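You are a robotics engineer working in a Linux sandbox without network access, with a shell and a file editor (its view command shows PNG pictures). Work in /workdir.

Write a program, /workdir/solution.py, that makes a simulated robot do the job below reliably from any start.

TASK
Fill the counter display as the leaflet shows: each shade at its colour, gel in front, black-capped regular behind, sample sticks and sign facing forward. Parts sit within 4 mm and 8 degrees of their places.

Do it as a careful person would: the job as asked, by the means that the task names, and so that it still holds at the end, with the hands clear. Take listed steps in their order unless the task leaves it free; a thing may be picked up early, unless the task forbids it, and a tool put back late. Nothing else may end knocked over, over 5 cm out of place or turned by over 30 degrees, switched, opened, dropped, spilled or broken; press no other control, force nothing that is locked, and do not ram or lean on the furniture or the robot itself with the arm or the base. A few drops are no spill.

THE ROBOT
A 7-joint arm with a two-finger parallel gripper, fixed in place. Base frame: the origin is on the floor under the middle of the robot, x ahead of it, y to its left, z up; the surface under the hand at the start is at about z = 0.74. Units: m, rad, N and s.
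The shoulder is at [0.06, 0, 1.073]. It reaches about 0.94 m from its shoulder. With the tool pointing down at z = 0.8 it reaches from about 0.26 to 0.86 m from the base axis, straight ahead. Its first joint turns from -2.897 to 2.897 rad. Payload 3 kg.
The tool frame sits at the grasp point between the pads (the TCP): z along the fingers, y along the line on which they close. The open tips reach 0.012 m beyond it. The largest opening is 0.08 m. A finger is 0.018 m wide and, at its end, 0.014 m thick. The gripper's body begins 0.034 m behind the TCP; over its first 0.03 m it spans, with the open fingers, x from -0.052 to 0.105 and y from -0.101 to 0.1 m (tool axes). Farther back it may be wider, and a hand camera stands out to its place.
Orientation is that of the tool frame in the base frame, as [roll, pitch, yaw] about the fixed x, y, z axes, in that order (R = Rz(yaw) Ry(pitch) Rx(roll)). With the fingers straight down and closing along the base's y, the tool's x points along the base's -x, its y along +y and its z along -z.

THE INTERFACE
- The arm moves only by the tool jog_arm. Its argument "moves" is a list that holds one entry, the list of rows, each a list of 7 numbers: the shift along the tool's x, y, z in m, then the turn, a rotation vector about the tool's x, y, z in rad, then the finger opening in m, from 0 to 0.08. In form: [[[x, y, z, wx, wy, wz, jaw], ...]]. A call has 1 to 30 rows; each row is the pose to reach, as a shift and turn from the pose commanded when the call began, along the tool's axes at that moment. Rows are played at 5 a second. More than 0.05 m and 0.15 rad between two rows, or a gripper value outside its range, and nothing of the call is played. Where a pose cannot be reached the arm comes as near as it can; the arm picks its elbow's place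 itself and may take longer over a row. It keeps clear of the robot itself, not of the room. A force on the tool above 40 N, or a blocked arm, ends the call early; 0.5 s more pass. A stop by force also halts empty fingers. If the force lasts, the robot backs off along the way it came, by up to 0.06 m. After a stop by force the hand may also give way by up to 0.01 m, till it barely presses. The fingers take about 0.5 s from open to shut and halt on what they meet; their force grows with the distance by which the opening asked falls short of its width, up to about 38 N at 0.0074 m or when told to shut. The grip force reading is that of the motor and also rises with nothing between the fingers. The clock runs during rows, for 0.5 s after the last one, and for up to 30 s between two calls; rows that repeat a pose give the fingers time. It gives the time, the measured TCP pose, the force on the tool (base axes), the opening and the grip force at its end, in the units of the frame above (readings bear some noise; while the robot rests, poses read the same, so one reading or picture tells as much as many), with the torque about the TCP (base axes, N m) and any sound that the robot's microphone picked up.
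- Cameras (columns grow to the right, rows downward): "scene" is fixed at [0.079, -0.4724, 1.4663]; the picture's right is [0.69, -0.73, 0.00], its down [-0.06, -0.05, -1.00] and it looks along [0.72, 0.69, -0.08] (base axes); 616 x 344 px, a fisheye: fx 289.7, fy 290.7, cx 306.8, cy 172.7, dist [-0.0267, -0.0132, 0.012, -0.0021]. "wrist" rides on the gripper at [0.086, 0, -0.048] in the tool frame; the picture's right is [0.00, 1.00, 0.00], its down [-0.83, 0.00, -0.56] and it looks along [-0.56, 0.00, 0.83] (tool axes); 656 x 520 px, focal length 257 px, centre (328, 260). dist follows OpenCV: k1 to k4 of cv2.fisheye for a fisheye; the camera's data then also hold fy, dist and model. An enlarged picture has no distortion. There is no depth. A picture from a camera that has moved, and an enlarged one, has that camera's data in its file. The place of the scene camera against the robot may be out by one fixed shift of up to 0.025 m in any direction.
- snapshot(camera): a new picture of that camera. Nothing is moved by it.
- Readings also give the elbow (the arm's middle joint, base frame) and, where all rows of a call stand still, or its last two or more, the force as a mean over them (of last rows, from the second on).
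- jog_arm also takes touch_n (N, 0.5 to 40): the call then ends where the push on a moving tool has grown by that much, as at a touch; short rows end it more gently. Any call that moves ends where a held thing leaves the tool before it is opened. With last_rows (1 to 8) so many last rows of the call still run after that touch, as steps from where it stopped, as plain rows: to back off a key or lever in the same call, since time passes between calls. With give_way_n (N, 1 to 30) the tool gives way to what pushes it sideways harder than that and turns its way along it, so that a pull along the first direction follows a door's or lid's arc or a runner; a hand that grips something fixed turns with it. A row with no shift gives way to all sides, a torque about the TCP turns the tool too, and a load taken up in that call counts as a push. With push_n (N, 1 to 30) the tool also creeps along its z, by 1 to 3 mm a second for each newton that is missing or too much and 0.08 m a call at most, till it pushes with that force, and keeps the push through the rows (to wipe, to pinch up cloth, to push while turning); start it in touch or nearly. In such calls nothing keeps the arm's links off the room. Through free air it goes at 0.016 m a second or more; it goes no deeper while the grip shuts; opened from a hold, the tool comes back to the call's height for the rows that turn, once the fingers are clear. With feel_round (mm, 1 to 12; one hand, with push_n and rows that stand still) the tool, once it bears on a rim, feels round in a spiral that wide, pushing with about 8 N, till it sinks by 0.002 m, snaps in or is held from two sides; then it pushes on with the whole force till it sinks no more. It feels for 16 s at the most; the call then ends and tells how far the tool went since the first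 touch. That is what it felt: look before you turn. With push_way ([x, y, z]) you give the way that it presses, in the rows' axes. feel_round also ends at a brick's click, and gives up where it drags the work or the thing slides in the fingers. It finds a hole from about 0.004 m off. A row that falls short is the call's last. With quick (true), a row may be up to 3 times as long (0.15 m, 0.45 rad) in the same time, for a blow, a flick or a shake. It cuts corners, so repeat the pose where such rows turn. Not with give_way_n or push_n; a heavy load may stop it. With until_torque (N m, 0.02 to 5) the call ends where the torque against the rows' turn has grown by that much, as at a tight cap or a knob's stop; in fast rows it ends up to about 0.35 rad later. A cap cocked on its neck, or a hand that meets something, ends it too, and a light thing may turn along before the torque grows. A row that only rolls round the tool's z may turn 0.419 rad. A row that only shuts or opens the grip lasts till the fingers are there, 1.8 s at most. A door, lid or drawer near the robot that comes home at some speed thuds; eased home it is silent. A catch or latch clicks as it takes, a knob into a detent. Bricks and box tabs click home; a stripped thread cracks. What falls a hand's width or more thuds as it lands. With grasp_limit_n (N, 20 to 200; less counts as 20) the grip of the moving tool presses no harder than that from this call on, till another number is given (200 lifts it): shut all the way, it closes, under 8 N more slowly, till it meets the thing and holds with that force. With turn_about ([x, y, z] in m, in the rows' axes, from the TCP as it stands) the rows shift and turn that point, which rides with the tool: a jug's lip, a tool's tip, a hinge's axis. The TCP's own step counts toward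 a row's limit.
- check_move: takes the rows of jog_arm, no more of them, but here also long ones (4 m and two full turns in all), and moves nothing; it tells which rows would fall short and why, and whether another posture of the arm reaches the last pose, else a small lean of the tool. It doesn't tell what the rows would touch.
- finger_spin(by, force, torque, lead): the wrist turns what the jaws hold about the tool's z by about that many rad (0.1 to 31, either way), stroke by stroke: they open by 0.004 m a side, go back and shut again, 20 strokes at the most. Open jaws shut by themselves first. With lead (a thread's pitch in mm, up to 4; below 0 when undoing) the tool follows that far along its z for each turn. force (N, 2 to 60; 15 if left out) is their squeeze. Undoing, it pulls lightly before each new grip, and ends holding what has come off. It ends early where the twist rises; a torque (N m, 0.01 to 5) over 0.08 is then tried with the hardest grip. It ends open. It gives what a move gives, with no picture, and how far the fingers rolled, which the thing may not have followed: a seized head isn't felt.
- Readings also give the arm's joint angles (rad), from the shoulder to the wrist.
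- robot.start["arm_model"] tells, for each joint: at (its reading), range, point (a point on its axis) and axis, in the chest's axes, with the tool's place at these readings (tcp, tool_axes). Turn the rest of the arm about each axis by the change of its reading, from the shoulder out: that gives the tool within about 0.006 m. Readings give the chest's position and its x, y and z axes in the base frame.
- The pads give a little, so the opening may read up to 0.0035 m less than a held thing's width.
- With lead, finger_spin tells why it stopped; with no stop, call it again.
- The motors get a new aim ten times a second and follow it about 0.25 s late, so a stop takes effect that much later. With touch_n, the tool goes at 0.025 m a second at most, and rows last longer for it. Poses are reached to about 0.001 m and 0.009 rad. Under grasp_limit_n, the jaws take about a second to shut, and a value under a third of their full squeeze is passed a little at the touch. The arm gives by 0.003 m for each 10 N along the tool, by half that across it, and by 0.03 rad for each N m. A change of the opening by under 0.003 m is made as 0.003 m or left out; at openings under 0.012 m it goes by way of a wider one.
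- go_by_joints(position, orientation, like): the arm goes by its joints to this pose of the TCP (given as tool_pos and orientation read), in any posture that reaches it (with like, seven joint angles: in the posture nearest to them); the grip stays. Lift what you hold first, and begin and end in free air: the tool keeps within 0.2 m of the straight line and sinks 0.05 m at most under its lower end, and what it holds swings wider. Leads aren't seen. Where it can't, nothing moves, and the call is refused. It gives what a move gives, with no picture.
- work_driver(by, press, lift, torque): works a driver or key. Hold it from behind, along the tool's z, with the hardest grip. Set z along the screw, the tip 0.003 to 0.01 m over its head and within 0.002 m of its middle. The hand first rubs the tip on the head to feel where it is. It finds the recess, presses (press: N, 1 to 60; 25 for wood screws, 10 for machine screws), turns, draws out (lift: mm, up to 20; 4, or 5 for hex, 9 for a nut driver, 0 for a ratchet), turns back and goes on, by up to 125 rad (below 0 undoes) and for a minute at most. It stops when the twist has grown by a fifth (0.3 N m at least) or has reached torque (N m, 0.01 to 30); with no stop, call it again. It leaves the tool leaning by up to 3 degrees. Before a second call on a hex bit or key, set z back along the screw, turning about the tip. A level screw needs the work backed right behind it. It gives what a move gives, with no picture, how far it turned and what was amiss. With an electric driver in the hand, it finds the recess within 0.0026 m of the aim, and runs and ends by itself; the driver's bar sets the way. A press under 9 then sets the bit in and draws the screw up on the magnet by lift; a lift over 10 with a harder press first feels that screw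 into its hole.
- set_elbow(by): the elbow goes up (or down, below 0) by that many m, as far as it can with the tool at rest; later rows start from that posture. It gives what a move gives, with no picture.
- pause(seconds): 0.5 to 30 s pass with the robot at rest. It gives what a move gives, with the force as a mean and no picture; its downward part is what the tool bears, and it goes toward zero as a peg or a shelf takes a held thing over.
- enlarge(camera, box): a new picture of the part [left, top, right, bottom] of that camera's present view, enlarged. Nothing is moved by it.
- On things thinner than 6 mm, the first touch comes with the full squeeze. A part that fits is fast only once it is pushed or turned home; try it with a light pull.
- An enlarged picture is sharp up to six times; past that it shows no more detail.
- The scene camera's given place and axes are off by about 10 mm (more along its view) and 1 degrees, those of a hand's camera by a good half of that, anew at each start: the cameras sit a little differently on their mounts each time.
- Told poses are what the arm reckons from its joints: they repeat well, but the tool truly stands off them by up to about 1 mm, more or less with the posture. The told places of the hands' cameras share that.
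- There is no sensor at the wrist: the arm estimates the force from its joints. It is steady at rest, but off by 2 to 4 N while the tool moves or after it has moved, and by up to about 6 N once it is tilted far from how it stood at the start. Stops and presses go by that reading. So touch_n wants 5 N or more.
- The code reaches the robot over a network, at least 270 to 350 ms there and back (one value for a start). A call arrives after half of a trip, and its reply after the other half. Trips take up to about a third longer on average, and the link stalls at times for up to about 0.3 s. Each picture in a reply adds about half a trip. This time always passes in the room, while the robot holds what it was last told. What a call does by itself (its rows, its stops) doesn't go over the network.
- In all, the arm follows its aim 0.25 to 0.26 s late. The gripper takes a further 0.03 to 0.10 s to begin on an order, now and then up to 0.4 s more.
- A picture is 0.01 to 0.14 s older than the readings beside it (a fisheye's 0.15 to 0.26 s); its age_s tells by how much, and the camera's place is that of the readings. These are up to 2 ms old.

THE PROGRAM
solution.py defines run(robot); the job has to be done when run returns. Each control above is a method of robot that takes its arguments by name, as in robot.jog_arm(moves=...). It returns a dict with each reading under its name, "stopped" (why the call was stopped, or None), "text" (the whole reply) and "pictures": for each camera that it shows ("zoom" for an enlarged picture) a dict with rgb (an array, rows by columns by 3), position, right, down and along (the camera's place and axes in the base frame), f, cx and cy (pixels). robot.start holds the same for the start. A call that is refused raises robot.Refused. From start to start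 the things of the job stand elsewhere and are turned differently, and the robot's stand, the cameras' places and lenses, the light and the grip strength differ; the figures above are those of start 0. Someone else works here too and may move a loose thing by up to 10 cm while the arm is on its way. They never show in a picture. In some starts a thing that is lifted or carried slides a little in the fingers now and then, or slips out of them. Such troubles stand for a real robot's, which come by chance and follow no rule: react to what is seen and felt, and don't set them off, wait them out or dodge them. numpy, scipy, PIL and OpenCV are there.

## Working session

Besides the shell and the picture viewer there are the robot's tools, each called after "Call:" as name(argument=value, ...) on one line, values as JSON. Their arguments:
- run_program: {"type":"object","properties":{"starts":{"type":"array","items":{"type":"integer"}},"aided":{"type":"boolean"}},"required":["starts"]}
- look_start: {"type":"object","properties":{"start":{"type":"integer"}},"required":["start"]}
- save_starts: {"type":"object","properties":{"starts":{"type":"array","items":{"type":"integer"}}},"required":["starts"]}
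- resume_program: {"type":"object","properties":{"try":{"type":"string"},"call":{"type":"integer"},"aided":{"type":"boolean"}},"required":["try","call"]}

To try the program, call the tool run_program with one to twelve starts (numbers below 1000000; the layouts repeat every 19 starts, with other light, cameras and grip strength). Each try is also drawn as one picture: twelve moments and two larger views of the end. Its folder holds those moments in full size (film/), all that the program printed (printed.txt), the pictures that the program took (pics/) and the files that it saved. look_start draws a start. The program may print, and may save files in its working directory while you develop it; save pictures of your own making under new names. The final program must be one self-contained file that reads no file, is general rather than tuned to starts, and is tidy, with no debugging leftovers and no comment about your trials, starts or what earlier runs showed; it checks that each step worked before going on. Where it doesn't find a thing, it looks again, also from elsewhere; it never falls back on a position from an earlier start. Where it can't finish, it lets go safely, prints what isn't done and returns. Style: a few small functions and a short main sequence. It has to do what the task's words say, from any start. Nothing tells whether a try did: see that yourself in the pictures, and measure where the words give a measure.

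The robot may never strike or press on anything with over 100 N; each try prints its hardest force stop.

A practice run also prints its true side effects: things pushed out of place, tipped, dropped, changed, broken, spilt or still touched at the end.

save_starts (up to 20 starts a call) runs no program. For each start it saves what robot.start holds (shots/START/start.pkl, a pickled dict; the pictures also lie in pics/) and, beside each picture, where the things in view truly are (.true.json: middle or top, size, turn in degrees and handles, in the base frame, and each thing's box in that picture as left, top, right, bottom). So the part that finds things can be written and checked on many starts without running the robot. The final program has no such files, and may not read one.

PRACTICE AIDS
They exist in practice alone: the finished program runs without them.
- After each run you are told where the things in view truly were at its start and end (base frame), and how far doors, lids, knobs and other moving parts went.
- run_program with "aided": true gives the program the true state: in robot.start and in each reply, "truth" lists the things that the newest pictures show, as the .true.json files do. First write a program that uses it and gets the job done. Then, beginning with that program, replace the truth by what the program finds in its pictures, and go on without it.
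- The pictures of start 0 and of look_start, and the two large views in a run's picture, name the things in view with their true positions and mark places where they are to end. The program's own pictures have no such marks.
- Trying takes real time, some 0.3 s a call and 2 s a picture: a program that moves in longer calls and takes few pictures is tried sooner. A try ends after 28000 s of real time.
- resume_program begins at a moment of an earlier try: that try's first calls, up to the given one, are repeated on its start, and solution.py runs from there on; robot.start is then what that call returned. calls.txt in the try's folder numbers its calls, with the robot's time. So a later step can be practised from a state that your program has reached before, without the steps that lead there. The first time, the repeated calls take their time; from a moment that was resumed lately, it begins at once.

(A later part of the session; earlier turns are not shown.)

Call:
run_program(starts=[42,44,52,66], aided=true)

```text
start 42: the program ran to its end; ended at 932 s after 406 calls; force stops 0; side effects: none; picture: runs/017_start42/film.png
truly, at the start (base frame, m): stepped counter display middle [0.624, -0.186, 0.774], turned -91.0 degrees; pink gel tester middle [0.62, -0.391, 0.787], turned -91.0 degrees; pink regular tester middle [0.694, 0.018, 0.79], turned -91.0 degrees; pink sample stick middle [0.762, -0.417, 0.798], turned -91.0 degrees; orange gel tester middle [0.44, -0.513, 0.779], turned 145.0 degrees; orange regular tester middle [0.632, 0.095, 0.79], turned 15.0 degrees; orange sample stick middle [0.771, 0.039, 0.798], turned -91.0 degrees; yellow gel tester middle [0.564, 0.02, 0.787], turned -125.0 degrees; yellow regular tester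 middle [0.632, -0.536, 0.782], turned 179.0 degrees; yellow sample stick middle [0.761, -0.46, 0.798], turned -91.0 degrees; green gel tester middle [0.699, 0.104, 0.787], turned -126.0 degrees; green regular tester middle [0.693, -0.544, 0.782], turned -25.0 degrees; green sample stick middle [0.77, -0.004, 0.798], turned -91.0 degrees; blue gel tester middle [0.632, 0.009, 0.787], turned -24.0 degrees; blue regular tester middle [0.685, -0.392, 0.79], turned -74.0 degrees; blue sample stick middle [0.772, 0.082, 0.798], turned -91.0 degrees
truly, at the end (base frame, m): stepped counter display middle [0.624, -0.186, 0.774], turned -91.0 degrees; pink gel tester middle [0.57, -0.075, 0.797], turned -166.0 degrees; pink regular tester middle [0.618, -0.076, 0.818], turned -46.0 degrees; pink sample stick middle [0.659, -0.077, 0.834], turned -91.0 degrees; orange gel tester middle [0.57, -0.119, 0.797], turned 85.0 degrees; orange regular tester middle [0.617, -0.12, 0.818], turned -43.0 degrees; orange sample stick middle [0.659, -0.121, 0.834], turned -91.0 degrees; yellow gel tester middle [0.569, -0.163, 0.797], turned -65.0 degrees; yellow regular tester middle [0.617, -0.164, 0.818], turned -151.0 degrees; yellow sample stick middle [0.658, -0.165, 0.834], turned -91.0 degrees; green gel tester middle [0.568, -0.207, 0.797], turned 159.0 degrees; green regular tester middle [0.616, -0.208, 0.818], turned 5.0 degrees; green sample stick middle [0.657, -0.209, 0.834], turned -91.0 degrees; blue gel tester middle [0.567, -0.251, 0.797], turned 81.0 degrees; blue regular tester middle [0.616, -0.251, 0.818], turned -104.0 degrees; blue sample stick middle [0.656, -0.252, 0.834], turned -91.0 degrees
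orange regular: the arm was stopped (stopped in row 4: the held thing left the tool; the commanded pose is now the measured one)
The display is filled.

start 44: the program ran to its end; ended at 1015 s after 439 calls; force stops 0; side effects: none; picture: runs/017_start44/film.png
truly, at the start (base frame, m): stepped counter display middle [0.625, -0.14, 0.774], turned -90.0 degrees; pink gel tester middle [0.448, -0.386, 0.779], turned -134.0 degrees; pink regular tester middle [0.69, 0.065, 0.79], turned -90.0 degrees; pink sample stick middle [0.767, -0.368, 0.798], turned -90.0 degrees; orange gel tester middle [0.629, -0.43, 0.787], turned -95.0 degrees; orange regular tester middle [0.464, 0.007, 0.782], turned 104.0 degrees; orange sample stick middle [0.767, 0.088, 0.798], turned -90.0 degrees; yellow gel tester middle [0.56, 0.065, 0.787], turned -124.0 degrees; yellow regular tester middle [0.554, -0.514, 0.756], turned -179.0 degrees; yellow sample stick middle [0.767, -0.411, 0.798], turned -90.0 degrees; green gel tester middle [0.734, 0.227, 0.756], turned -1.0 degrees; green regular tester middle [0.689, -0.429, 0.79], turned 24.0 degrees; green sample stick middle [0.767, 0.045, 0.798], turned -90.0 degrees; blue gel tester middle [0.625, 0.065, 0.787], turned -107.0 degrees; blue regular tester middle [0.69, -0.345, 0.79], turned -73.0 degrees; blue sample stick middle [0.767, 0.131, 0.798], turned -90.0 degrees
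truly, at the end (base frame, m): stepped counter display middle [0.625, -0.14, 0.774], turned -90.0 degrees; pink gel tester middle [0.569, -0.03, 0.797], turned -12.0 degrees; pink regular tester middle [0.618, -0.03, 0.818], turned -31.0 degrees; pink sample stick middle [0.658, -0.03, 0.834], turned -90.0 degrees; orange gel tester middle [0.57, -0.074, 0.797], turned -20.0 degrees; orange regular tester middle [0.617, -0.074, 0.818], turned -62.0 degrees; orange sample stick middle [0.658, -0.074, 0.834], turned -90.0 degrees; yellow gel tester middle [0.569, -0.118, 0.797], turned -64.0 degrees; yellow regular tester middle [0.618, -0.118, 0.818], turned -75.0 degrees; yellow sample stick middle [0.658, -0.118, 0.834], turned -90.0 degrees; green gel tester middle [0.57, -0.162, 0.797], turned 159.0 degrees; green regular tester middle [0.617, -0.162, 0.818], turned 25.0 degrees; green sample stick middle [0.658, -0.162, 0.834], turned -90.0 degrees; blue gel tester middle [0.569, -0.206, 0.797], turned -17.0 degrees; blue regular tester middle [0.617, -0.207, 0.818], turned -148.0 degrees; blue sample stick middle [0.658, -0.206, 0.834], turned -90.0 degrees
pink gel: the arm was stopped (stopped in row 5: the held thing left the tool; the commanded pose is now the measured one)
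The display is filled.

start 52: the program ran to its end; ended at 3866 s after 2286 calls; force stops 0; side effects: none; picture: runs/017_start52/film.png
truly, at the start (base frame, m): stepped counter display middle [0.24, 0.624, 0.774], turned 0.0 degrees; pink gel tester middle [0.433, 0.532, 0.787], turned -81.0 degrees; pink regular tester middle [0.035, 0.69, 0.79], turned 0.0 degrees; pink sample stick middle [0.468, 0.767, 0.798], turned 0.0 degrees; orange gel tester middle [0.608, 0.56, 0.779], turned 131.0 degrees; orange regular tester middle [-0.028, 0.625, 0.79], turned 34.0 degrees; orange sample stick middle [0.012, 0.767, 0.798], turned 0.0 degrees; yellow gel tester middle [0.029, 0.529, 0.787], turned -159.0 degrees; yellow regular tester middle [0.558, 0.481, 0.782], turned 30.0 degrees; yellow sample stick middle [0.511, 0.767, 0.798], turned 0.0 degrees; green gel tester middle [-0.043, 0.692, 0.787], turned -148.0 degrees; green regular tester middle [0.604, 0.688, 0.756], turned -89.0 degrees; green sample stick middle [0.055, 0.767, 0.798], turned 0.0 degrees; blue gel tester middle [0.079, 0.452, 0.755], turned 5.0 degrees; blue regular tester middle [0.445, 0.69, 0.79], turned 17.0 degrees; blue sample stick middle [-0.031, 0.767, 0.798], turned 0.0 degrees
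truly, at the end (base frame, m): stepped counter display middle [0.24, 0.625, 0.774], turned 0.0 degrees; pink gel tester middle [0.13, 0.57, 0.797], turned -142.0 degrees; pink regular tester middle [0.13, 0.617, 0.818], turned 59.0 degrees; pink sample stick middle [0.13, 0.659, 0.834], turned 0.0 degrees; orange gel tester middle [0.174, 0.57, 0.797], turned -124.0 degrees; orange regular tester middle [0.175, 0.618, 0.818], turned -161.0 degrees; orange sample stick middle [0.174, 0.659, 0.834], turned 0.0 degrees; yellow gel tester middle [0.218, 0.57, 0.797], turned 157.0 degrees; yellow regular tester middle [0.218, 0.619, 0.818], turned -45.0 degrees; yellow sample stick middle [0.218, 0.659, 0.834], turned 0.0 degrees; green gel tester middle [0.262, 0.57, 0.797], turned -88.0 degrees; green regular tester middle [0.263, 0.618, 0.818], turned 24.0 degrees; green sample stick middle [0.262, 0.654, 0.834], turned 0.0 degrees; blue regular tester middle [0.306, 0.618, 0.818], turned -13.0 degrees; blue sample stick middle [0.306, 0.654, 0.834], turned 0.0 degrees; purple gel tester middle [0.031, 0.591, 0.787], turned -18.0 degrees
blue stick: the arm was stopped (stopped in row 15: the held thing left the tool; the commanded pose is now the measured one)
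blue stick: the blue stick does not go in
blue stick: the blue stick does not go in
blue stick: the blue stick does not go in
blue stick: the blue stick does not go in
blue stick: the blue stick does not go in
blue stick: the blue stick does not go in
blue stick: the blue stick does not go in
Not done: blue gel, purple gel

start 66: the program ran to its end; ended at 2533 s after 1009 calls; force stops 0; side effects: none; picture: runs/017_start66/film.png
truly, at the start (base frame, m): stepped counter display middle [0.625, -0.09, 0.774], turned -90.0 degrees; pink gel tester middle [0.412, -0.296, 0.779], turned -126.0 degrees; pink regular tester middle [0.69, 0.115, 0.79], turned -90.0 degrees; pink sample stick middle [0.767, -0.318, 0.798], turned -90.0 degrees; orange gel tester middle [0.625, -0.358, 0.787], turned -124.0 degrees; orange regular tester middle [0.626, 0.197, 0.79], turned 15.0 degrees; orange sample stick middle [0.767, 0.138, 0.798], turned -90.0 degrees; yellow gel tester middle [0.56, 0.115, 0.787], turned -124.0 degrees; yellow regular tester middle [0.508, -0.439, 0.782], turned -64.0 degrees; yellow sample stick middle [0.767, -0.361, 0.798], turned -90.0 degrees; green gel tester middle [0.741, 0.279, 0.756], turned 178.0 degrees; green regular tester middle [0.693, -0.423, 0.782], turned -167.0 degrees; green sample stick middle [0.767, 0.095, 0.798], turned -90.0 degrees; blue gel tester middle [0.625, 0.115, 0.787], turned -107.0 degrees; blue regular tester middle [0.69, -0.295, 0.79], turned -73.0 degrees; blue sample stick middle [0.767, 0.181, 0.798], turned -90.0 degrees
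truly, at the end (base frame, m): stepped counter display middle [0.625, -0.09, 0.774], turned -90.0 degrees; pink gel tester middle [0.569, 0.02, 0.797], turned 5.0 degrees; pink regular tester middle [0.617, 0.021, 0.818], turned -30.0 degrees; pink sample stick middle [0.658, 0.02, 0.834], turned -90.0 degrees; orange gel tester middle [0.57, -0.024, 0.797], turned -49.0 degrees; orange regular tester middle [0.618, -0.024, 0.818], turned -90.0 degrees; orange sample stick middle [0.658, -0.024, 0.834], turned -90.0 degrees; yellow gel tester middle [0.569, -0.068, 0.797], turned -64.0 degrees; yellow regular tester middle [0.617, -0.068, 0.818], turned -63.0 degrees; yellow sample stick middle [0.657, -0.068, 0.834], turned -90.0 degrees; green gel tester middle [0.569, -0.111, 0.797], turned 141.0 degrees; green regular tester middle [0.617, -0.112, 0.818], turned -107.0 degrees; green sample stick middle [0.655, -0.112, 0.834], turned -90.0 degrees; blue gel tester middle [0.569, -0.156, 0.797], turned -32.0 degrees; blue regular tester middle [0.617, -0.156, 0.818], turned -103.0 degrees; blue sample stick middle [0.657, -0.156, 0.834], turned -90.0 degrees
solution.py:1366: RuntimeWarning: invalid value encountered in arccos
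  z=T[:3,2]; return '(%.0f %.0f %.0f h%.0f t%.0f>%.0f)'%(*T[:3,3]*1000,np.degrees(np.arctan2(-T[1,1],-T[0,1])),np.degrees(np.arccos(-z[2])),np.degrees(np.arctan2(-z[0],z[1])))
green stick: the arm was stopped (stopped in row 22: the held thing left the tool; the commanded pose is now the measured one)
green stick: the arm was stopped (stopped in row 4: the held thing left the tool; the commanded pose is now the measured one)
green stick: the arm was stopped (stopped in row 6: the held thing left the tool; the commanded pose is now the measured one)
green stick: the arm was stopped (stopped in row 5: the held thing left the tool; the commanded pose is now the measured one)
green stick: the display is not where it was
green stick: the display is not where it was
green stick: the display is not where it was
green stick: the display is not where it was
blue stick: the arm was stopped (stopped in row 4: the held thing left the tool; the commanded pose is now the measured one)
green stick: the display is not where it was
green stick: the display is not where it was
green stick: the display is not where it was
purple gel: the arm was stopped (stopped in row 7: the held thing left the tool; the commanded pose is now the measured one)
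The display is filled.
```

```bash
cd /workdir; grep -n "TROUBLE\|GIVE\|  !\|blocked\|make room\|seat .* False\|found\|stick .* take" runs/017_start52/log.txt | cut -c1-170 | head -70
```

```text
3:[20]   found orange regular 0.61 [-268.11    1.13    8.03    0.03    0.01    0.  ]
4:[20]   found green regular 0.69 [321.11  61.58  17.95  68.82  72.13  70.97]
5:[20]   found blue regular 0.61 [205.39  66.51   8.15   0.03  -0.01  -0.  ]
6:[20]   found orange gel 0.62 [368.76 -63.48  -0.2    0.01   0.02  -0.  ]
7:[20]   found yellow gel 0.60 [-211.06  -95.25    7.82   -0.03   -0.01    0.  ]
8:[20]   found blue gel 0.81 [-161.8  -134.43   15.13   90.1     1.17    1.16]
9:[20]   found purple gel 0.61 [-209.06  -34.28    8.03   -0.03   -0.02   -0.  ]
21:[40] pink stick 4.97 take (228 143 97 h0 t36>0) leave (-110 32 133 h-0 t35>-0)
29:[56] orange stick 2.00 take (-228 142 97 h-0 t21>-1) leave (-66 32 133 h-0 t20>-0)
37:[72] yellow stick 3.64 take (271 143 97 h0 t51>0) leave (-22 32 133 h-0 t50>-0)
47:[94] green stick 0.77 take (-185 142 97 h-0 t16>-0) leave (22 32 133 h0 t15>-0)
61:[124] blue stick 0.77 take (-271 142 97 h-0 t16>0) leave (66 32 133 h0 t15>0)
64:[132]   ! jog_arm stopped in row 15: the held thing left the tool; the commanded pose is now the measured one []
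65:[132] TROUBLE the arm was stopped (stopped in row 15: the held thing left the tool; the commanded pose is now the measured one)
72:[158]   found blue stick 0.82 [ 64.62 -25.19  39.42 -61.91   0.98  -0.55]
73:[158]   found orange regular 0.61 [-267.77    1.4     8.05    0.07   -0.01    0.  ]
74:[158]   found green regular 0.72 [321.73  61.23  17.25  69.5   72.97  70.54]
75:[158]   found blue regular 0.60 [205.13  66.55   8.14   0.06  -0.02  -0.  ]
76:[158]   found purple regular 0.60 [ 237.16 -178.74   -0.53    0.09   -0.04   -0.  ]
77:[158]   found blue gel 0.86 [-161.19 -134.3    16.34   91.41    0.35    0.31]
80:[160] blue stick 3.09 take (65 -2 70 h-1 t13>1) leave (-306 -195 17 h111 t15>-69)
91:[196]   found blue stick 0.89 [-273.35 -181.36    3.01  -59.19  -86.03   82.88]
92:[196]   found orange regular 0.62 [-268.49    1.32    8.      0.08    0.03    0.  ]
93:[196]   found green regular 0.74 [322.28  61.47  16.86  69.27  73.04  70.81]
94:[196]   found blue regular 0.61 [205.34  66.61   8.12   0.09  -0.03   0.  ]
95:[196]   found purple regular 0.58 [ 237.21 -178.73   -0.52    0.15   -0.06   -0.  ]
96:[196]   found blue gel 0.87 [-161.06 -134.14   16.42   91.91    0.33    0.29]
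97:[196] blue stick 2.81 take (-360 -214 18 h111 t52>-69) leave (66 15 136 h-0 t40>-0)
151:[316] TROUBLE the blue stick does not go in
161:[350]   found blue stick 0.92 [-273.89 -181.26    3.47  -59.56  -85.89   82.26]
162:[350]   found green regular 0.71 [322.28  61.68  17.08  69.54  73.14  70.55]
163:[350]   found blue regular 0.60 [205.36  66.92   8.16   0.11  -0.05   0.  ]
164:[350]   found purple regular 0.58 [ 237.34 -178.69   -0.54    0.06   -0.03   -0.  ]
165:[350]   found blue gel 0.88 [-161.19 -134.26   16.41   92.05    0.31    0.26]
166:[350] blue stick 2.80 take (-361 -213 18 h110 t52>-70) leave (66 15 136 h0 t40>0)
220:[470] TROUBLE the blue stick does not go in
230:[504]   found blue stick 0.91 [-273.95 -180.28    3.34  -59.65  -85.85   82.46]
231:[504]   found green regular 0.71 [321.98  61.52  17.01  69.52  72.8   70.46]
232:[504]   found blue regular 0.62 [205.3   66.71   8.15   0.14  -0.06   0.  ]
233:[504]   found purple regular 0.60 [ 237.14 -178.62   -0.52    0.12   -0.05   -0.  ]
234:[504]   found blue gel 0.86 [-161.17 -134.17   16.2    92.08    0.24    0.19]
235:[504] blue stick 2.80 take (-361 -212 18 h110 t52>-70) leave (66 15 136 h-0 t40>-0)
289:[625] TROUBLE the blue stick does not go in
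299:[659]   found blue stick 0.90 [-274.48 -179.7     3.6   -59.81  -85.96   82.04]
300:[659]   found orange regular 0.61 [-268.79    1.07    8.04    0.12    0.13    0.  ]
301:[659]   found green regular 0.72 [322.23  61.46  16.81  69.36  73.05  70.71]
302:[659]   found purple regular 0.61 [ 237.42 -178.66   -0.53    0.16   -0.07   -0.  ]
303:[659]   found blue gel 0.87 [-161.04 -134.1    16.4    92.19    0.16    0.1 ]
304:[659] blue stick 2.80 take (-362 -212 18 h110 t52>-70) leave (66 15 136 h0 t40>-0)
358:[780] TROUBLE the blue stick does not go in
368:[815]   found blue stick 0.90 [-274.2  -179.21    3.34  -59.61  -85.68   81.89]
369:[815]   found green regular 0.73 [322.39  61.68  16.58  69.31  73.09  70.77]
370:[815]   found blue regular 0.60 [205.32  67.02   8.16   0.2   -0.09   0.  ]
371:[815]   found purple regular 0.60 [ 237.42 -178.54   -0.52    0.23   -0.08   -0.  ]
372:[815]   found blue gel 0.86 [-161.05 -134.35   16.65   92.26    0.35    0.29]
373:[815] blue stick 2.80 take (-361 -211 18 h110 t52>-70) leave (66 15 136 h0 t40>-0)
427:[935] TROUBLE the blue stick does not go in
437:[969]   found blue stick 0.92 [-274.68 -178.29    3.56  -59.74  -85.46   81.61]
438:[969]   found green regular 0.73 [322.29  61.77  16.81  69.54  73.04  70.51]
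439:[969]   found blue regular 0.60 [205.32  67.05   8.17   0.22  -0.1    0.  ]
440:[969]   found purple regular 0.60 [ 237.25 -178.41   -0.52    0.27   -0.1    -0.  ]
441:[969]   found blue gel 0.85 [-161.08 -134.16   16.19   92.04    0.06   -0.02]
442:[969] blue stick 2.80 take (-362 -209 18 h109 t52>-70) leave (66 15 136 h0 t40>-0)
496:[1089] TROUBLE the blue stick does not go in
506:[1123]   found blue stick 0.91 [-275.8  -178.26    3.41  -59.79  -85.56   81.8 ]
507:[1123]   found green regular 0.74 [321.78  61.46  17.1   69.27  72.97  70.77]
508:[1123]   found blue regular 0.62 [205.37  66.95   8.18   0.25  -0.12   0.  ]
509:[1123]   found purple regular 0.61 [ 237.22 -178.44   -0.52    0.32   -0.12   -0.  ]
510:[1123]   found blue gel 0.86 [-161.03 -134.3    16.89   92.07    0.39    0.32]
511:[1123] blue stick 2.79 take (-363 -210 18 h110 t52>-70) leave (66 16 136 h0 t40>0)
```

View /workdir/runs/017_start52/film.png

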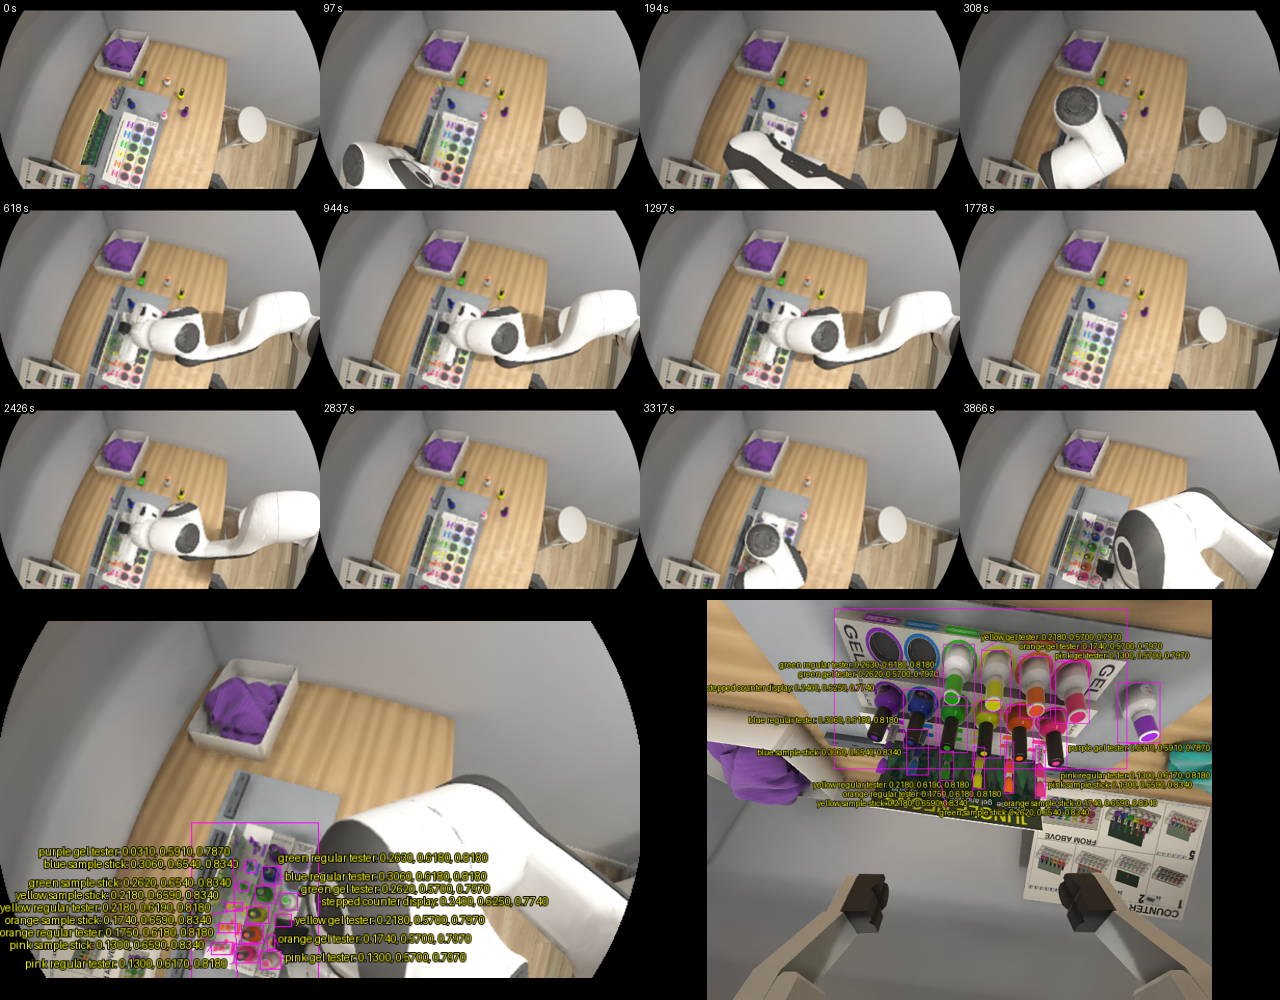

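```bash
cd /workdir; sed -n '97,160p' runs/017_start52/log.txt | cut -c1-150
```

```text
[196] blue stick 2.81 take (-360 -214 18 h111 t52>-69) leave (66 15 136 h-0 t40>-0)
[200]   look 0.81 [-0.06  0.15 -0.25  0.01  0.1   0.02]
[203]   dip -4.02 [-1.6  1.3  3.4] True
[204]   grip 11.00 [-1.6  1.2  3.1] [ 1.3   0.98  0.96  2.21 -1.56  1.67 -0.2 ]
[208]   held 0.79 [ 0.42  0.36 -1.25 -0.28  2.26  0.16]
[208]   display 0.95 [ 0.48 -0.35 -0.01]
[210]   try end [-0.06  0.63 -0.37  0.21  0.11  0.06] [-1.2  0.   7.7]
[213]   try end [ 0.66  0.56 -0.44  0.32 -0.02 -0.06] [1.5 0.4 8.5]
[216]   try end [-0.2  -0.22 -0.47  0.21  0.15 -0.08] [0.2 0.7 5.8]
[219]   held 0.87 [ 0.27 -0.04 -0.29  0.02  0.83 -0.02]
[219]   display 0.93 [-0.04 -0.02 -0.11]
[221]   try end [ 0.23  0.57 -0.53  0.22  0.05  0.01] [-2.4  0.1  6.2]
[224]   try end [-0.06  0.17 -0.73  0.22 -0.03 -0.13] [-0.5  0.4  5.9]
[227]   try end [ 0.3   0.38 -0.45  0.1   0.05 -0.05] [0.5 0.  6. ]
[230]   held 0.79 [-0.07  0.04 -0.01  0.01  0.12 -0.02]
[230]   display 0.95 [-0.05  0.11  0.2 ]
[232]   try end [ 0.33  0.   -0.91  0.11 -0.04 -0.12] [0.6 0.3 4.4]
[235]   try end [ 0.42  0.15 -0.71  0.11  0.04  0.02] [ 0.1 -0.1  5.4]
[238]   try end [ 0.62  0.43 -0.79  0.23 -0.25  0.31] [0.5 0.8 6.2]
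[241]   held 0.80 [ 0.07  0.04 -0.08  0.    0.17 -0.02]
[241]   display 0.92 [-0.11 -0.32 -0.07]
[243]   try end [-0.46  0.21 -0.74  0.08  0.08 -0.16] [-0.3 -0.5  5.1]
[246]   try end [-0.06  0.14 -0.52  0.2   0.08 -0.16] [-0.3  0.1  5.3]
[249]   try end [ 0.56  0.04 -0.71  0.2  -0.05  0.23] [0.6 0.2 5.5]
[252]   held 0.81 [ 0.09 -0.14  0.78  0.19  0.82 -0.15]
[252]   display 0.94 [ 0.12 -0.03 -0.06]
[254]   try end [ 0.43  0.11 -0.62  0.38 -0.09  0.17] [0.1 0.2 5.5]
[257]   try end [-0.59  0.07 -0.63  0.38 -0.01 -0.32] [0.8 0.4 5.1]
[260]   try end [ 0.09 -0.18 -0.7  -0.02 -0.17  0.09] [-0.7  0.8  7.2]
[263]   held 0.84 [ 0.05  0.04 -0.25  0.11  1.09 -0.12]
[263]   display 0.95 [-0.09  0.14  0.05]
[265]   try end [-0.09 -0.21 -0.71 -0.11 -0.05  0.11] [-0.7  0.3  5.1]
[268]   try end [-0.06  0.06 -0.86  0.12  0.04 -0.21] [-0.6  1.4  4.8]
[271]   try end [-0.04  0.15 -0.74  0.23  0.15  0.19] [0.7 1.4 6. ]
[274]   held 0.80 [-0.24  0.06  0.2   0.03 -0.47 -0.04]
[274]   display 0.92 [ 0.13 -0.07  0.  ]
[276]   try end [-0.51  0.15 -0.62  0.06  0.14  0.08] [-0.2  1.   5.9]
[279]   try end [ 0.09 -0.11 -0.72  0.12 -0.16 -0.1 ] [ 0.2 -0.5  5.4]
[282]   try end [ 0.42  0.46 -0.64  0.35 -0.11 -0.05] [-0.5  1.7  4.8]
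[285]   held 0.81 [ 0.02  0.02  0.05 -0.01 -0.18  0.  ]
[285]   display 0.95 [ 0.06 -0.01 -0.19]
[287]   try end [-0.16 -0.2  -0.3   0.28 -0.11  0.27] [-0.3 -0.9  6.9]
[290]   try end [-0.11  0.29 -0.21  0.28 -0.02  0.35] [-0.2  1.7  7.2]
[293]   try end [ 0.35  0.1  -0.29  0.28 -0.1  -0.19] [0.3 1.3 6.9]
[296]   held 0.82 [ 0.19 -0.   -0.26 -0.01  0.83  0.  ]
[296]   display 0.95 [-0.21  0.1   0.22]
[298]   try end [ 0.37 -0.52 -0.78 -0.08 -0.2  -0.14] [ 0.1 -0.6  5.8]
[301]   try end [ 0.42  0.58 -0.82  0.26 -0.12 -0.06] [-0.1  2.9  4.2]
[304]   try end [ 0.46 -0.39 -0.83  0.03 -0.12 -0.17] [0.4 1.2 5.1]
[307]   held 0.79 [-0.13  0.09  0.2  -0.11 -0.72  0.09]
[307]   display 0.93 [0.11 0.35 0.08]
[309]   try end [ 0.23  0.4  -0.52  0.22 -0.19 -0.09] [-0.2  0.8  6.5]
[312]   try end [-0.16 -0.08 -0.65  0.11  0.31 -0.11] [0.6 0.2 6.1]
[315]   try end [-0.19  0.6  -0.62  0.22 -0.23 -0.13] [1.  0.3 5.3]
[316] TROUBLE the blue stick does not go in
[322]   set down 1.45
[327] unwind [-0.14  0.78  1.66  1.99 -0.81  1.34  0.23]
[328]    to [ 0.9   0.04  0.34  2.05 -0.01  1.06 -0.33] [ 0.44 -0.42 -0.54 -0.21  0.13 -0.21]
[350]   display 0.81 [-0.42  0.14 -0.09]
[350]   seat sign True 0.66 [-0.8  -4.16  0.23] [3.51 0.11 0.12]
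[350]   seat pink stick True 0.65 [ 0.22  2.34 -0.51] [-2.23  0.24  0.  ]
[350]   seat orange stick True 0.68 [0.32 1.94 0.14] [-2.06 -0.19  0.  ]
[350]   seat yellow stick True 0.66 [-0.3   1.88  0.3 ] [-2.05 -0.22  0.  ]
[350]   seat green stick True 0.64 [ 0.51 -3.01 -0.59] [2.38 0.43 0.  ]
```

```bash
cd /workdir; awk -F'[][]' '$2>1270' runs/017_start52/log.txt | grep -v "found \(green reg\|blue reg\|purple reg\|orange reg\)" | grep -n "TROUBLE\|GIVE\|  !\|blocked\|make room\|seat .* False\|found\| take \|short\|unwind" | cut -c1-190 | head -60
```

```text
7:[1277]   found blue stick 0.92 [-274.88 -177.38    3.27  -59.99  -85.07   81.79]
8:[1277]   found blue gel 0.86 [-160.96 -134.18   16.74   92.27    0.15    0.07]
9:[1277] blue stick 2.79 take (-362 -208 18 h109 t52>-70) leave (66 16 136 h0 t40>0)
19:[1299] unwind [-0.16  0.66  1.62  2.01 -0.7   1.26  0.16]
21:[1300] purple stick 2.50 take (185 140 97 h0 t19>-0) leave (110 34 133 h0 t15>-0)
29:[1315] pink regular 0.01 take (-205 67 82 h-60 t8>-58) leave (-110 -7 110 h0 t8>-0)
38:[1334] orange regular 2.78 take (-269 1 82 h150 t32>150) leave (-66 -6 110 h-45 t32>-45)
46:[1352] yellow regular 2.91 take (317 -144 74 h75 t8>73) leave (-22 -7 110 h0 t8>-0)
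47:[1353]   short: 11 would fall short: row 2, 3, 4, 5, 6, 7, 8, 9, 10, 11 (row 2: joint 5, 6 at its end (1 is at the shoulder); short by 0.009 m and 0.052 rad; another posture of the arm re
48:[1354]   short: 6 would fall short: row 2, 3, 4, 5, 6 (row 2: joint 5, 6 at its end (1 is at the shoulder); short by 0.009 m and 0.052 rad; another posture of the arm reaches the last pos
49:[1354] yellow regular 2.91 take (317 -144 74 h-75 t8>-74) leave (-22 -7 110 h0 t8>-0)
50:[1355]   short: 10 would fall short: row 2, 3, 4, 5, 6, 7, 8, 9, 10 (row 2: joint 5, 6 at its end (1 is at the shoulder); short by 0.172 m and 0.279 rad; another posture of the arm reache
51:[1356]   short: 5 would fall short: row 2, 3, 4, 5 (row 2: joint 5, 6 at its end (1 is at the shoulder); short by 0.172 m and 0.279 rad; another posture of the arm reaches the last pose) 
52:[1356] yellow regular 2.91 take (317 -144 74 h60 t8>58) leave (-22 -7 110 h0 t8>-0)
53:[1357]   short: 11 would fall short: row 3, 4, 5, 6, 7, 8, 9, 10, 11 (row 3: joint 5, 6 at its end (1 is at the shoulder); short by 0.136 m and 0.628 rad; another posture of the arm reach
54:[1358]   short: 6 would fall short: row 3, 4, 5, 6 (row 3: joint 5, 6 at its end (1 is at the shoulder); short by 0.136 m and 0.628 rad; another posture of the arm reaches the last pose) 
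55:[1358] yellow regular 2.91 take (317 -144 74 h105 t8>104) leave (-22 -7 110 h0 t8>-0)
56:[1359]   short: 13 would fall short: row 3, 4, 5, 6, 7, 8, 9, 10, 11, 12, 13 (row 3: joint 5, 6 at its end (1 is at the shoulder); short by 0.087 m and 0.559 rad; another posture of the a
57:[1360]   short: 7 would fall short: row 3, 4, 5, 6, 7 (row 3: joint 5, 6 at its end (1 is at the shoulder); short by 0.087 m and 0.559 rad; another posture of the arm reaches the last pos
58:[1360] yellow regular 2.91 take (317 -144 74 h-105 t8>-103) leave (-22 -7 110 h0 t8>-0)
59:[1361]   short: 11 would fall short: row 2, 3, 4, 5, 6, 7, 8, 9, 10, 11 (row 2: joint 5, 6 at its end (1 is at the shoulder); short by 0.193 m and 0.541 rad; another posture of the arm re
60:[1362]   short: 5 would fall short: row 2, 3, 4, 5 (row 2: joint 5, 6 at its end (1 is at the shoulder); short by 0.193 m and 0.541 rad; another posture of the arm reaches the last pose) 
61:[1362] yellow regular 2.91 take (317 -144 74 h-60 t8>-59) leave (-22 -7 110 h0 t8>-0)
62:[1363]   short: 10 would fall short: row 2, 3, 4, 5, 6, 7, 8, 9, 10 (row 2: joint 5, 6 at its end (1 is at the shoulder); short by 0.142 m and 0.175 rad; another posture of the arm reache
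63:[1364]   short: 5 would fall short: row 2, 3, 4, 5 (row 2: joint 5, 6 at its end (1 is at the shoulder); short by 0.142 m and 0.175 rad; another posture of the arm reaches the last pose) 
64:[1364] yellow regular 2.91 take (317 -144 74 h-0 t8>-1) leave (-22 -7 110 h0 t8>-0)
65:[1365]   short: 10 would fall short: row 2, 3, 4, 5, 6, 7, 8, 9, 10 (row 2: joint 5, 6 at its end (1 is at the shoulder); short by 0.061 m and 0.14 rad; another posture of the arm reaches
66:[1366]   short: 5 would fall short: row 2, 3, 4, 5 (row 2: joint 5, 6 at its end (1 is at the shoulder); short by 0.061 m and 0.14 rad; another posture of the arm reaches the last pose) [
67:[1366] yellow regular 2.91 take (317 -144 74 h30 t8>28) leave (-22 -7 110 h0 t8>-0)
68:[1367]   short: 10 would fall short: row 2, 3, 4, 5, 6, 7, 8, 9, 10 (row 2: joint 5, 6 at its end (1 is at the shoulder); short by 0.059 m and 0.209 rad; another posture of the arm reache
69:[1368]   short: 5 would fall short: row 2, 3, 4, 5 (row 2: joint 5, 6 at its end (1 is at the shoulder); short by 0.059 m and 0.209 rad; another posture of the arm reaches the last pose) 
70:[1368] yellow regular 2.91 take (317 -144 74 h90 t8>88) leave (-22 -7 110 h0 t8>-0)
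71:[1369]   short: 12 would fall short: row 3, 4, 5, 6, 7, 8, 9, 10, 11, 12 (row 3: joint 5, 6 at its end (1 is at the shoulder); short by 0.081 m and 0.489 rad; another posture of the arm r
72:[1370]   short: 7 would fall short: row 3, 4, 5, 6, 7 (row 3: joint 5, 6 at its end (1 is at the shoulder); short by 0.081 m and 0.489 rad; another posture of the arm reaches the last pos
73:[1370] yellow regular 2.91 take (317 -144 74 h120 t8>119) leave (-22 -7 110 h0 t8>-0)
74:[1371]   short: 13 would fall short: row 3, 4, 5, 6, 7, 8, 9, 10, 11, 12, 13 (row 3: joint 5, 6 at its end (1 is at the shoulder); short by 0.092 m and 0.646 rad; another posture of the a
75:[1372]   short: 7 would fall short: row 3, 4, 5, 6, 7 (row 3: joint 5, 6 at its end (1 is at the shoulder); short by 0.092 m and 0.646 rad; another posture of the arm reaches the last pos
76:[1372] yellow regular 2.91 take (317 -144 74 h-120 t8>-118) leave (-22 -7 110 h0 t8>-0)
77:[1373]   short: 11 would fall short: row 2, 3, 4, 5, 6, 7, 8, 9, 10, 11 (row 2: joint 5, 6 at its end (1 is at the shoulder); short by 0.203 m and 0.681 rad; another posture of the arm re
78:[1374]   short: 5 would fall short: row 2, 3, 4, 5 (row 2: joint 5, 6 at its end (1 is at the shoulder); short by 0.203 m and 0.681 rad; another posture of the arm reaches the last pose) 
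79:[1374] yellow regular 2.91 take (317 -144 74 h-90 t8>-88) leave (-22 -7 110 h0 t8>-0)
80:[1375]   short: 10 would fall short: row 2, 3, 4, 5, 6, 7, 8, 9, 10 (row 2: joint 5, 6 at its end (1 is at the shoulder); short by 0.182 m and 0.401 rad; another posture of the arm reache
81:[1376]   short: 5 would fall short: row 2, 3, 4, 5 (row 2: joint 5, 6 at its end (1 is at the shoulder); short by 0.182 m and 0.401 rad; another posture of the arm reaches the last pose) 
82:[1376] yellow regular 2.91 take (317 -144 74 h75 t8>73) leave (-22 -7 110 h0 t8>-0)
83:[1377]   short: 11 would fall short: row 2, 3, 4, 5, 6, 7, 8, 9, 10, 11 (row 2: joint 5, 6 at its end (1 is at the shoulder); short by 0.009 m and 0.052 rad; another posture of the arm re
84:[1378]   short: 6 would fall short: row 2, 3, 4, 5, 6 (row 2: joint 5, 6 at its end (1 is at the shoulder); short by 0.009 m and 0.052 rad; another posture of the arm reaches the last pos
85:[1378] yellow regular 2.91 take (317 -144 74 h-75 t8>-74) leave (-22 -7 110 h0 t8>-0)
86:[1379]   short: 10 would fall short: row 2, 3, 4, 5, 6, 7, 8, 9, 10 (row 2: joint 5, 6 at its end (1 is at the shoulder); short by 0.172 m and 0.279 rad; another posture of the arm reache
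87:[1380]   short: 5 would fall short: row 2, 3, 4, 5 (row 2: joint 5, 6 at its end (1 is at the shoulder); short by 0.172 m and 0.279 rad; another posture of the arm reaches the last pose) 
88:[1380] yellow regular 2.91 take (317 -144 74 h60 t8>58) leave (-22 -7 110 h0 t8>-0)
89:[1381]   short: 11 would fall short: row 3, 4, 5, 6, 7, 8, 9, 10, 11 (row 3: joint 5, 6 at its end (1 is at the shoulder); short by 0.136 m and 0.628 rad; another posture of the arm reach
90:[1382]   short: 6 would fall short: row 3, 4, 5, 6 (row 3: joint 5, 6 at its end (1 is at the shoulder); short by 0.136 m and 0.628 rad; another posture of the arm reaches the last pose) 
91:[1382] yellow regular 2.91 take (317 -144 74 h105 t8>104) leave (-22 -7 110 h0 t8>-0)
92:[1383]   short: 13 would fall short: row 3, 4, 5, 6, 7, 8, 9, 10, 11, 12, 13 (row 3: joint 5, 6 at its end (1 is at the shoulder); short by 0.087 m and 0.559 rad; another posture of the a
93:[1384]   short: 7 would fall short: row 3, 4, 5, 6, 7 (row 3: joint 5, 6 at its end (1 is at the shoulder); short by 0.087 m and 0.559 rad; another posture of the arm reaches the last pos
94:[1384] yellow regular 2.91 take (317 -144 74 h-105 t8>-103) leave (-22 -7 110 h0 t8>-0)
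95:[1385]   short: 11 would fall short: row 2, 3, 4, 5, 6, 7, 8, 9, 10, 11 (row 2: joint 5, 6 at its end (1 is at the shoulder); short by 0.193 m and 0.541 rad; another posture of the arm re
96:[1386]   short: 5 would fall short: row 2, 3, 4, 5 (row 2: joint 5, 6 at its end (1 is at the shoulder); short by 0.193 m and 0.541 rad; another posture of the arm reaches the last pose) 
97:[1386] yellow regular 2.91 take (317 -144 74 h-60 t8>-59) leave (-22 -7 110 h0 t8>-0)
98:[1387]   short: 10 would fall short: row 2, 3, 4, 5, 6, 7, 8, 9, 10 (row 2: joint 5, 6 at its end (1 is at the shoulder); short by 0.142 m and 0.175 rad; another posture of the arm reache
```

```bash
cd /workdir; grep "short:" runs/017_start52/log.txt | sed 's/.*\(\[[^]]*\]\)$/\1/' | uniq -c; awk -F'[][]' '$2>1380' runs/017_start52/log.txt | grep "TROUBLE\|GIVE\|  !\|blocked\|make room\|seat .* False\|grip\|unwind\|  to " | cut -c1-130 | head -40; awk -F'[][]' '$2>1276 && $2<1300' runs/017_start52/log.txt | grep -v "seat.*True" | cut -c1-130
```

```text
     88 [ 1.75  0.71 -0.24  1.53  2.68 -0.57 -1.99]
    284 [ 0.96  0.65  0.06  1.71 -2.37 -0.52  1.68]
     72 [ 0.92  0.34  0.18  1.77 -2.65 -0.56  2.09]
     72 [ 1.37  0.28 -0.3   1.85 -2.55 -0.57  2.09]
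     72 [ 1.63  0.26 -0.57  1.91 -2.5  -0.58  2.09]
     72 [ 1.78  0.26 -0.74  1.94 -2.49 -0.57  2.09]
[1424] GIVE UP yellow regular
[1436] GIVE UP green regular
[1447]   grip 17.70 [0.6 0.4 0. ] [ 1.02  1.09 -0.09  1.06  0.76  1.02 -1.79]
[1462]   grip 17.70 [ 1.  -0.3  0.8] [ 0.98  0.61 -0.22  1.9   0.56  0.8  -2.26]
[1477]   grip 18.00 [0.6 0.6 0.7] [ 0.94  0.82 -0.24  1.53  0.37  0.91 -2.35]
[1494]   grip 31.30 [ 1.5 -0.2  5.6] [ 0.99  1.37 -0.11  0.78 -0.19  0.55 -2.23]
[1510]   grip 17.10 [-0.9 -1.2  4.7] [ 1.74  0.8  -0.58  2.1  -0.73  0.83 -0.63]
[1524]   grip 18.00 [-0.1 -0.1  1.6] [ 1.5   0.88 -0.87  1.9   0.84  0.7   0.44]
[1543]   grip 17.70 [ 0.4 -0.4  0.8] [ 1.31  0.72 -0.41  1.76  0.58  0.8  -2.06]
[1558]   grip 17.70 [-0.5 -0.8  2.8] [ 1.44  1.24 -0.86  1.31  0.73  0.67  0.6 ]
[1574]   grip 17.70 [ 0.7 -0.2  1.1] [ 1.71  0.4  -0.07  2.32  0.76  0.36 -1.68]
[1589]   grip 17.70 [ 0.2 -0.1  1.7] [ 2.09  0.77 -0.37  1.77 -0.58  0.41  1.57]
[1677] GIVE UP blue gel
[1749] GIVE UP purple gel
[1827] GIVE UP blue gel
[1899] GIVE UP purple gel
[1926] GIVE UP (unseen) blue gel
[1998] GIVE UP purple gel
[2018] GIVE UP (unseen) blue gel
[2090] GIVE UP purple gel
[2116] GIVE UP (unseen) blue gel
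[2188] GIVE UP purple gel
[2208] GIVE UP (unseen) blue gel
[2280] GIVE UP purple gel
[1277]   display 0.81 [-0.33  0.65  0.06]
[1277]   found blue stick 0.92 [-274.88 -177.38    3.27  -59.99  -85.07   81.79]
[1277]   found green regular 0.72 [322.12  61.51  16.83  69.41  73.04  70.65]
[1277]   found blue regular 0.60 [205.14  67.05   8.17   0.03  -0.02   0.  ]
[1277]   found purple regular 0.61 [ 237.32 -178.42   -0.52    0.37   -0.14   -0.  ]
[1277]   found blue gel 0.86 [-160.96 -134.18   16.74   92.27    0.15    0.07]
[1277] blue stick 2.79 take (-362 -208 18 h109 t52>-70) leave (66 16 136 h0 t40>0)
[1281]   look 0.80 [-0.19  0.16 -0.02  0.01  0.05  0.02]
[1284]   dip -4.18 [0.9 1.2 4. ] True
[1285]   grip 11.00 [0.1 0.9 3.3] [ 1.34  0.95  0.92  2.18 -1.52  1.63 -0.2 ]
[1289]   held 0.69 [ 0.98  0.39 -0.33 -0.28 -1.93  0.15]
[1289]   display 0.94 [ 0.1  -0.35  0.02]
[1291]   try end [-0.29 -0.02 -0.35  0.07  0.07  0.41] [ 1.4 -1.   8.2]
[1294]   try end [-0.02  0.07 -2.89 -0.1   0.13 -0.3 ] [0.4 0.5 1.5]
[1295]   bottom [ -0.24  -0.35 -16.16   0.07   0.17  -0.15] [2.  0.7 2.3]
[1299] unwind [-0.16  0.66  1.62  2.01 -0.7   1.26  0.16]
```

```bash
cd /workdir/dev; cat common.py; cat t41.py | head -40
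```

```text
import glob,pickle,sys,time,json
exec(''.join(open(f).read() for f in sorted(glob.glob('/workdir/dev/p/*.py'))))
from PIL import Image
np.set_printoptions(precision=2,suppress=True,linewidth=200)
def toolpose(r): return pose(r['tool_pos'],Rotation.from_euler('xyz',r['orientation']).as_matrix())
def pic(r): return list(r['pictures'].values())[0]
def mmdeg(T): v=to_vector(T); return np.r_[v[:3]*1000,np.degrees(v[3:])]
def overlay(view,things,crop=None,scale=1,floor=0,others=()):
    im=cv2.resize(view.raw,None,fx=scale,fy=scale,interpolation=cv2.INTER_CUBIC); allp=[]
    for t in things:
        for paint,P,N in outline_points(view,t,t.pose,[o for o in list(things)+list(others) if o is not t],floor):
            U=(view.pixels(carry(t.pose,P))+.5)*scale-.5; allp.append(U)
            for u in U: cv2.circle(im,tuple(np.rint(u*16).astype(int)),12,(255,0,0) if paint not in('pink','orange') else (0,255,255),-1,cv2.LINE_AA,4)
    if crop and allp:
        U=np.vstack(allp); c=(U.min(0)+U.max(0))/2
        im=cv2.getRectSubPix(im,crop,tuple(map(float,np.rint(c))))
    return im
def sheet(ims,cols,name='dev/m.png',rot=True):
    h=max(i.shape[0] for i in ims);w=max(i.shape[1] for i in ims)
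    S=np.zeros((h*((len(ims)+cols-1)//cols),w*cols,3),np.uint8)
    for j,i in enumerate(ims): S[j//cols*h:j//cols*h+i.shape[0],j%cols*w:j%cols*w+i.shape[1]]=i[::-1,::-1] if rot else i
    Image.fromarray(S).save('/workdir/'+name)
def survey_data(s):
    d=pickle.load(open(f'/workdir/runs/006_start{s}/out.pkl','rb'))
    eye=Eye(toolpose(d['start']),d['start']['pictures']['wrist'])
    cal=[View(eye,pic(r),0.08) for n,r in d['out'] if n=='cal']
    D=Thing('display'); D.pose=spot_display(cal[0],D)
    eye.gain=colour_cast(cal,D)
    for v in cal: v.develop()
    D.pose,q=fit(cal,D,D.pose,(10,10,6,0.3,0.3,2),reaches=(6,4,3,2,1,1),calibrate=True)
    truth={t['name']:t for n,r in [(0,d['start'])]+d['out'] for t in r['truth']}
    return d,eye,D,q,truth
def load(name):
    d=pickle.load(open('/workdir/'+name,'rb')); eye=Eye.__new__(Eye); eye.__dict__.update(d['eye'])
    def up(v):
        if isinstance(v,dict) and v.get('view'):
            T=v['told']; return View(eye,dict(rgb=v['rgb'],position=T[:3,3],right=T[:3,0],down=T[:3,1],along=T[:3,2],f=v['f'],cx=v['centre'][0]+.5,cy=v['centre'][1]+.5),v['width'])
        if isinstance(v,list): return [up(x) for x in v]
        if isinstance(v,dict): return {k:up(x) for k,x in v.items()}
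        return v
    d=up(d); d['eye']=eye; return d
_S=None
def sur(s,names=('sur',)):
    global _S
    _S=_S or pickle.load(open('/workdir/dev/sur.pkl','rb')); c=_S[s]
    eye=Eye.__new__(Eye); eye.__dict__.update(c['eye']); D=Thing('display'); D.pose=c['D']
    return [View(eye,p,0.08) for n,p in c['pics'] if n in names],D,c['truth']
def ortho(V,F,z=0,xr=(-.6,.6),yr=(-.45,.4),step=.002):
    g=np.stack(np.meshgrid(np.arange(*xr,step),np.arange(*yr,step)[::-1],[z]),-1)[:,:,0]; W=carry(F,g)
    best=np.full(g.shape[:2],9.);out=np.zeros(g.shape,np.uint8)
    for v in V:
        u=v.pixels(W); d=norm(W-v.origin(),axis=-1); ok=(v.at(v.free,u)>0)&(d<best); best[ok]=d[ok]
        for c in range(3): out[...,c][ok]=v.at(v.raw[...,c],u)[ok]
    for x in np.arange(-.6,.61,.1):
        for y in np.arange(-.4,.41,.1): cv2.circle(out,(int((x-xr[0])/step),int((yr[1]-y)/step)),2,(255,0,0),-1)
    return out
def kept(run):
    f=open(glob.glob(f'/workdir/runs/{run}*/kept.pkl')[0],'rb'); out=[]
    while True:
        try: d=pickle.load(f)
        except EOFError: return out
        out.append(d)
def unpack(d,eye=None):
    if eye is None: eye=Eye.__new__(Eye); eye.__dict__.update(d['eye'])
    V=[]
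    for v in d['views']:
        T=v['told']; V.append(View(eye,dict(rgb=cv2.imdecode(v['png'],1),position=T[:3,3],right=T[:3,0],down=T[:3,1],along=T[:3,2],f=v['f'],cx=v['centre'][0]+.5,cy=v['centre'][1]+.5),v['width']))
    th=[]
    for k,s,p in d['things']: t=Thing(k,s); t.pose=p; th.append(t)
    return V,th
class FakeRobot:
    def __init__(s,start):
        s.start=pickle.load(open(sorted(glob.glob('/workdir/shots/*/start.pkl'))[0],'rb')); s.Refused=RuntimeError
    def check_move(s,moves): return dict(text='')
def job_from(run,call=None,tag='survey'):
    K=kept(run); S=[d for d in K if d['tag']=='survey']; d=S[0] if call is None else [d for d in S if d['call']<=call][-1]
    V,th=unpack(d); job=Job(FakeRobot(0)); sc=job.scene
    sc.display.pose=th[0].pose; sc.counter=Counter(unpack(S[0])[1][0].pose,V)
    for p in sc.parts:
        p.pose=next((t.pose for t in th if t.name==p.name),None)
    return job,V,K
def part_of(job,name): return next(p for p in job.scene.parts if p.name==name)
def brief(T):
    z=T[:3,2]; return '(%.0f %.0f %.0f h%.0f t%.0f>%.0f)'%(*T[:3,3]*1000,np.degrees(np.arctan2(-T[1,1],-T[0,1])),np.degrees(np.arccos(-z[2])),np.degrees(np.arctan2(-z[0],z[1])))
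exec(open('/workdir/dev/common.py').read())
r,call,n=sys.argv[1],int(sys.argv[2]),sys.argv[3]
job,V,K=job_from(r,call); sc=job.scene; sc.rack.pose=sc.counter.frame; arm=job.arm; F=inv(sc.rack.pose)
p=part_of(job,n); rel=sc.relief(p)
def why(T,w):
    pts=arm.points(T,hand_points(w)); cells,z=sc.counter.cells(pts); c,rw=np.rint(cells).astype(int).T
    lift=next(rel.lifts(pts,[0])); k=np.argmax(rel.grown[0][rw,c]-z)
    return '%s strain %.1f lift %.0f at %s tool %s'%(brief(F@T),arm.strain(T),lift*1000,(carry(F,pts[k])*1000).round(),(carry(inv(T),pts[k])*1000).round())
print(mmdeg(F@p.pose))
G=lying_grasps(p,True)
for g in G[8::10]: print('take',why(p.pose@g.tool,0.024))
for slot in sc.free_slots():
    if (F@slot)[0,0]<0:
        print('leave',why(slot@G[8].hold,0.016)); print('leave',why(slot@G[28].hold,0.016))
        for g in standing_grasps(p)[-2:-1]: print('   next',why(slot@g.tool,0.024))
```

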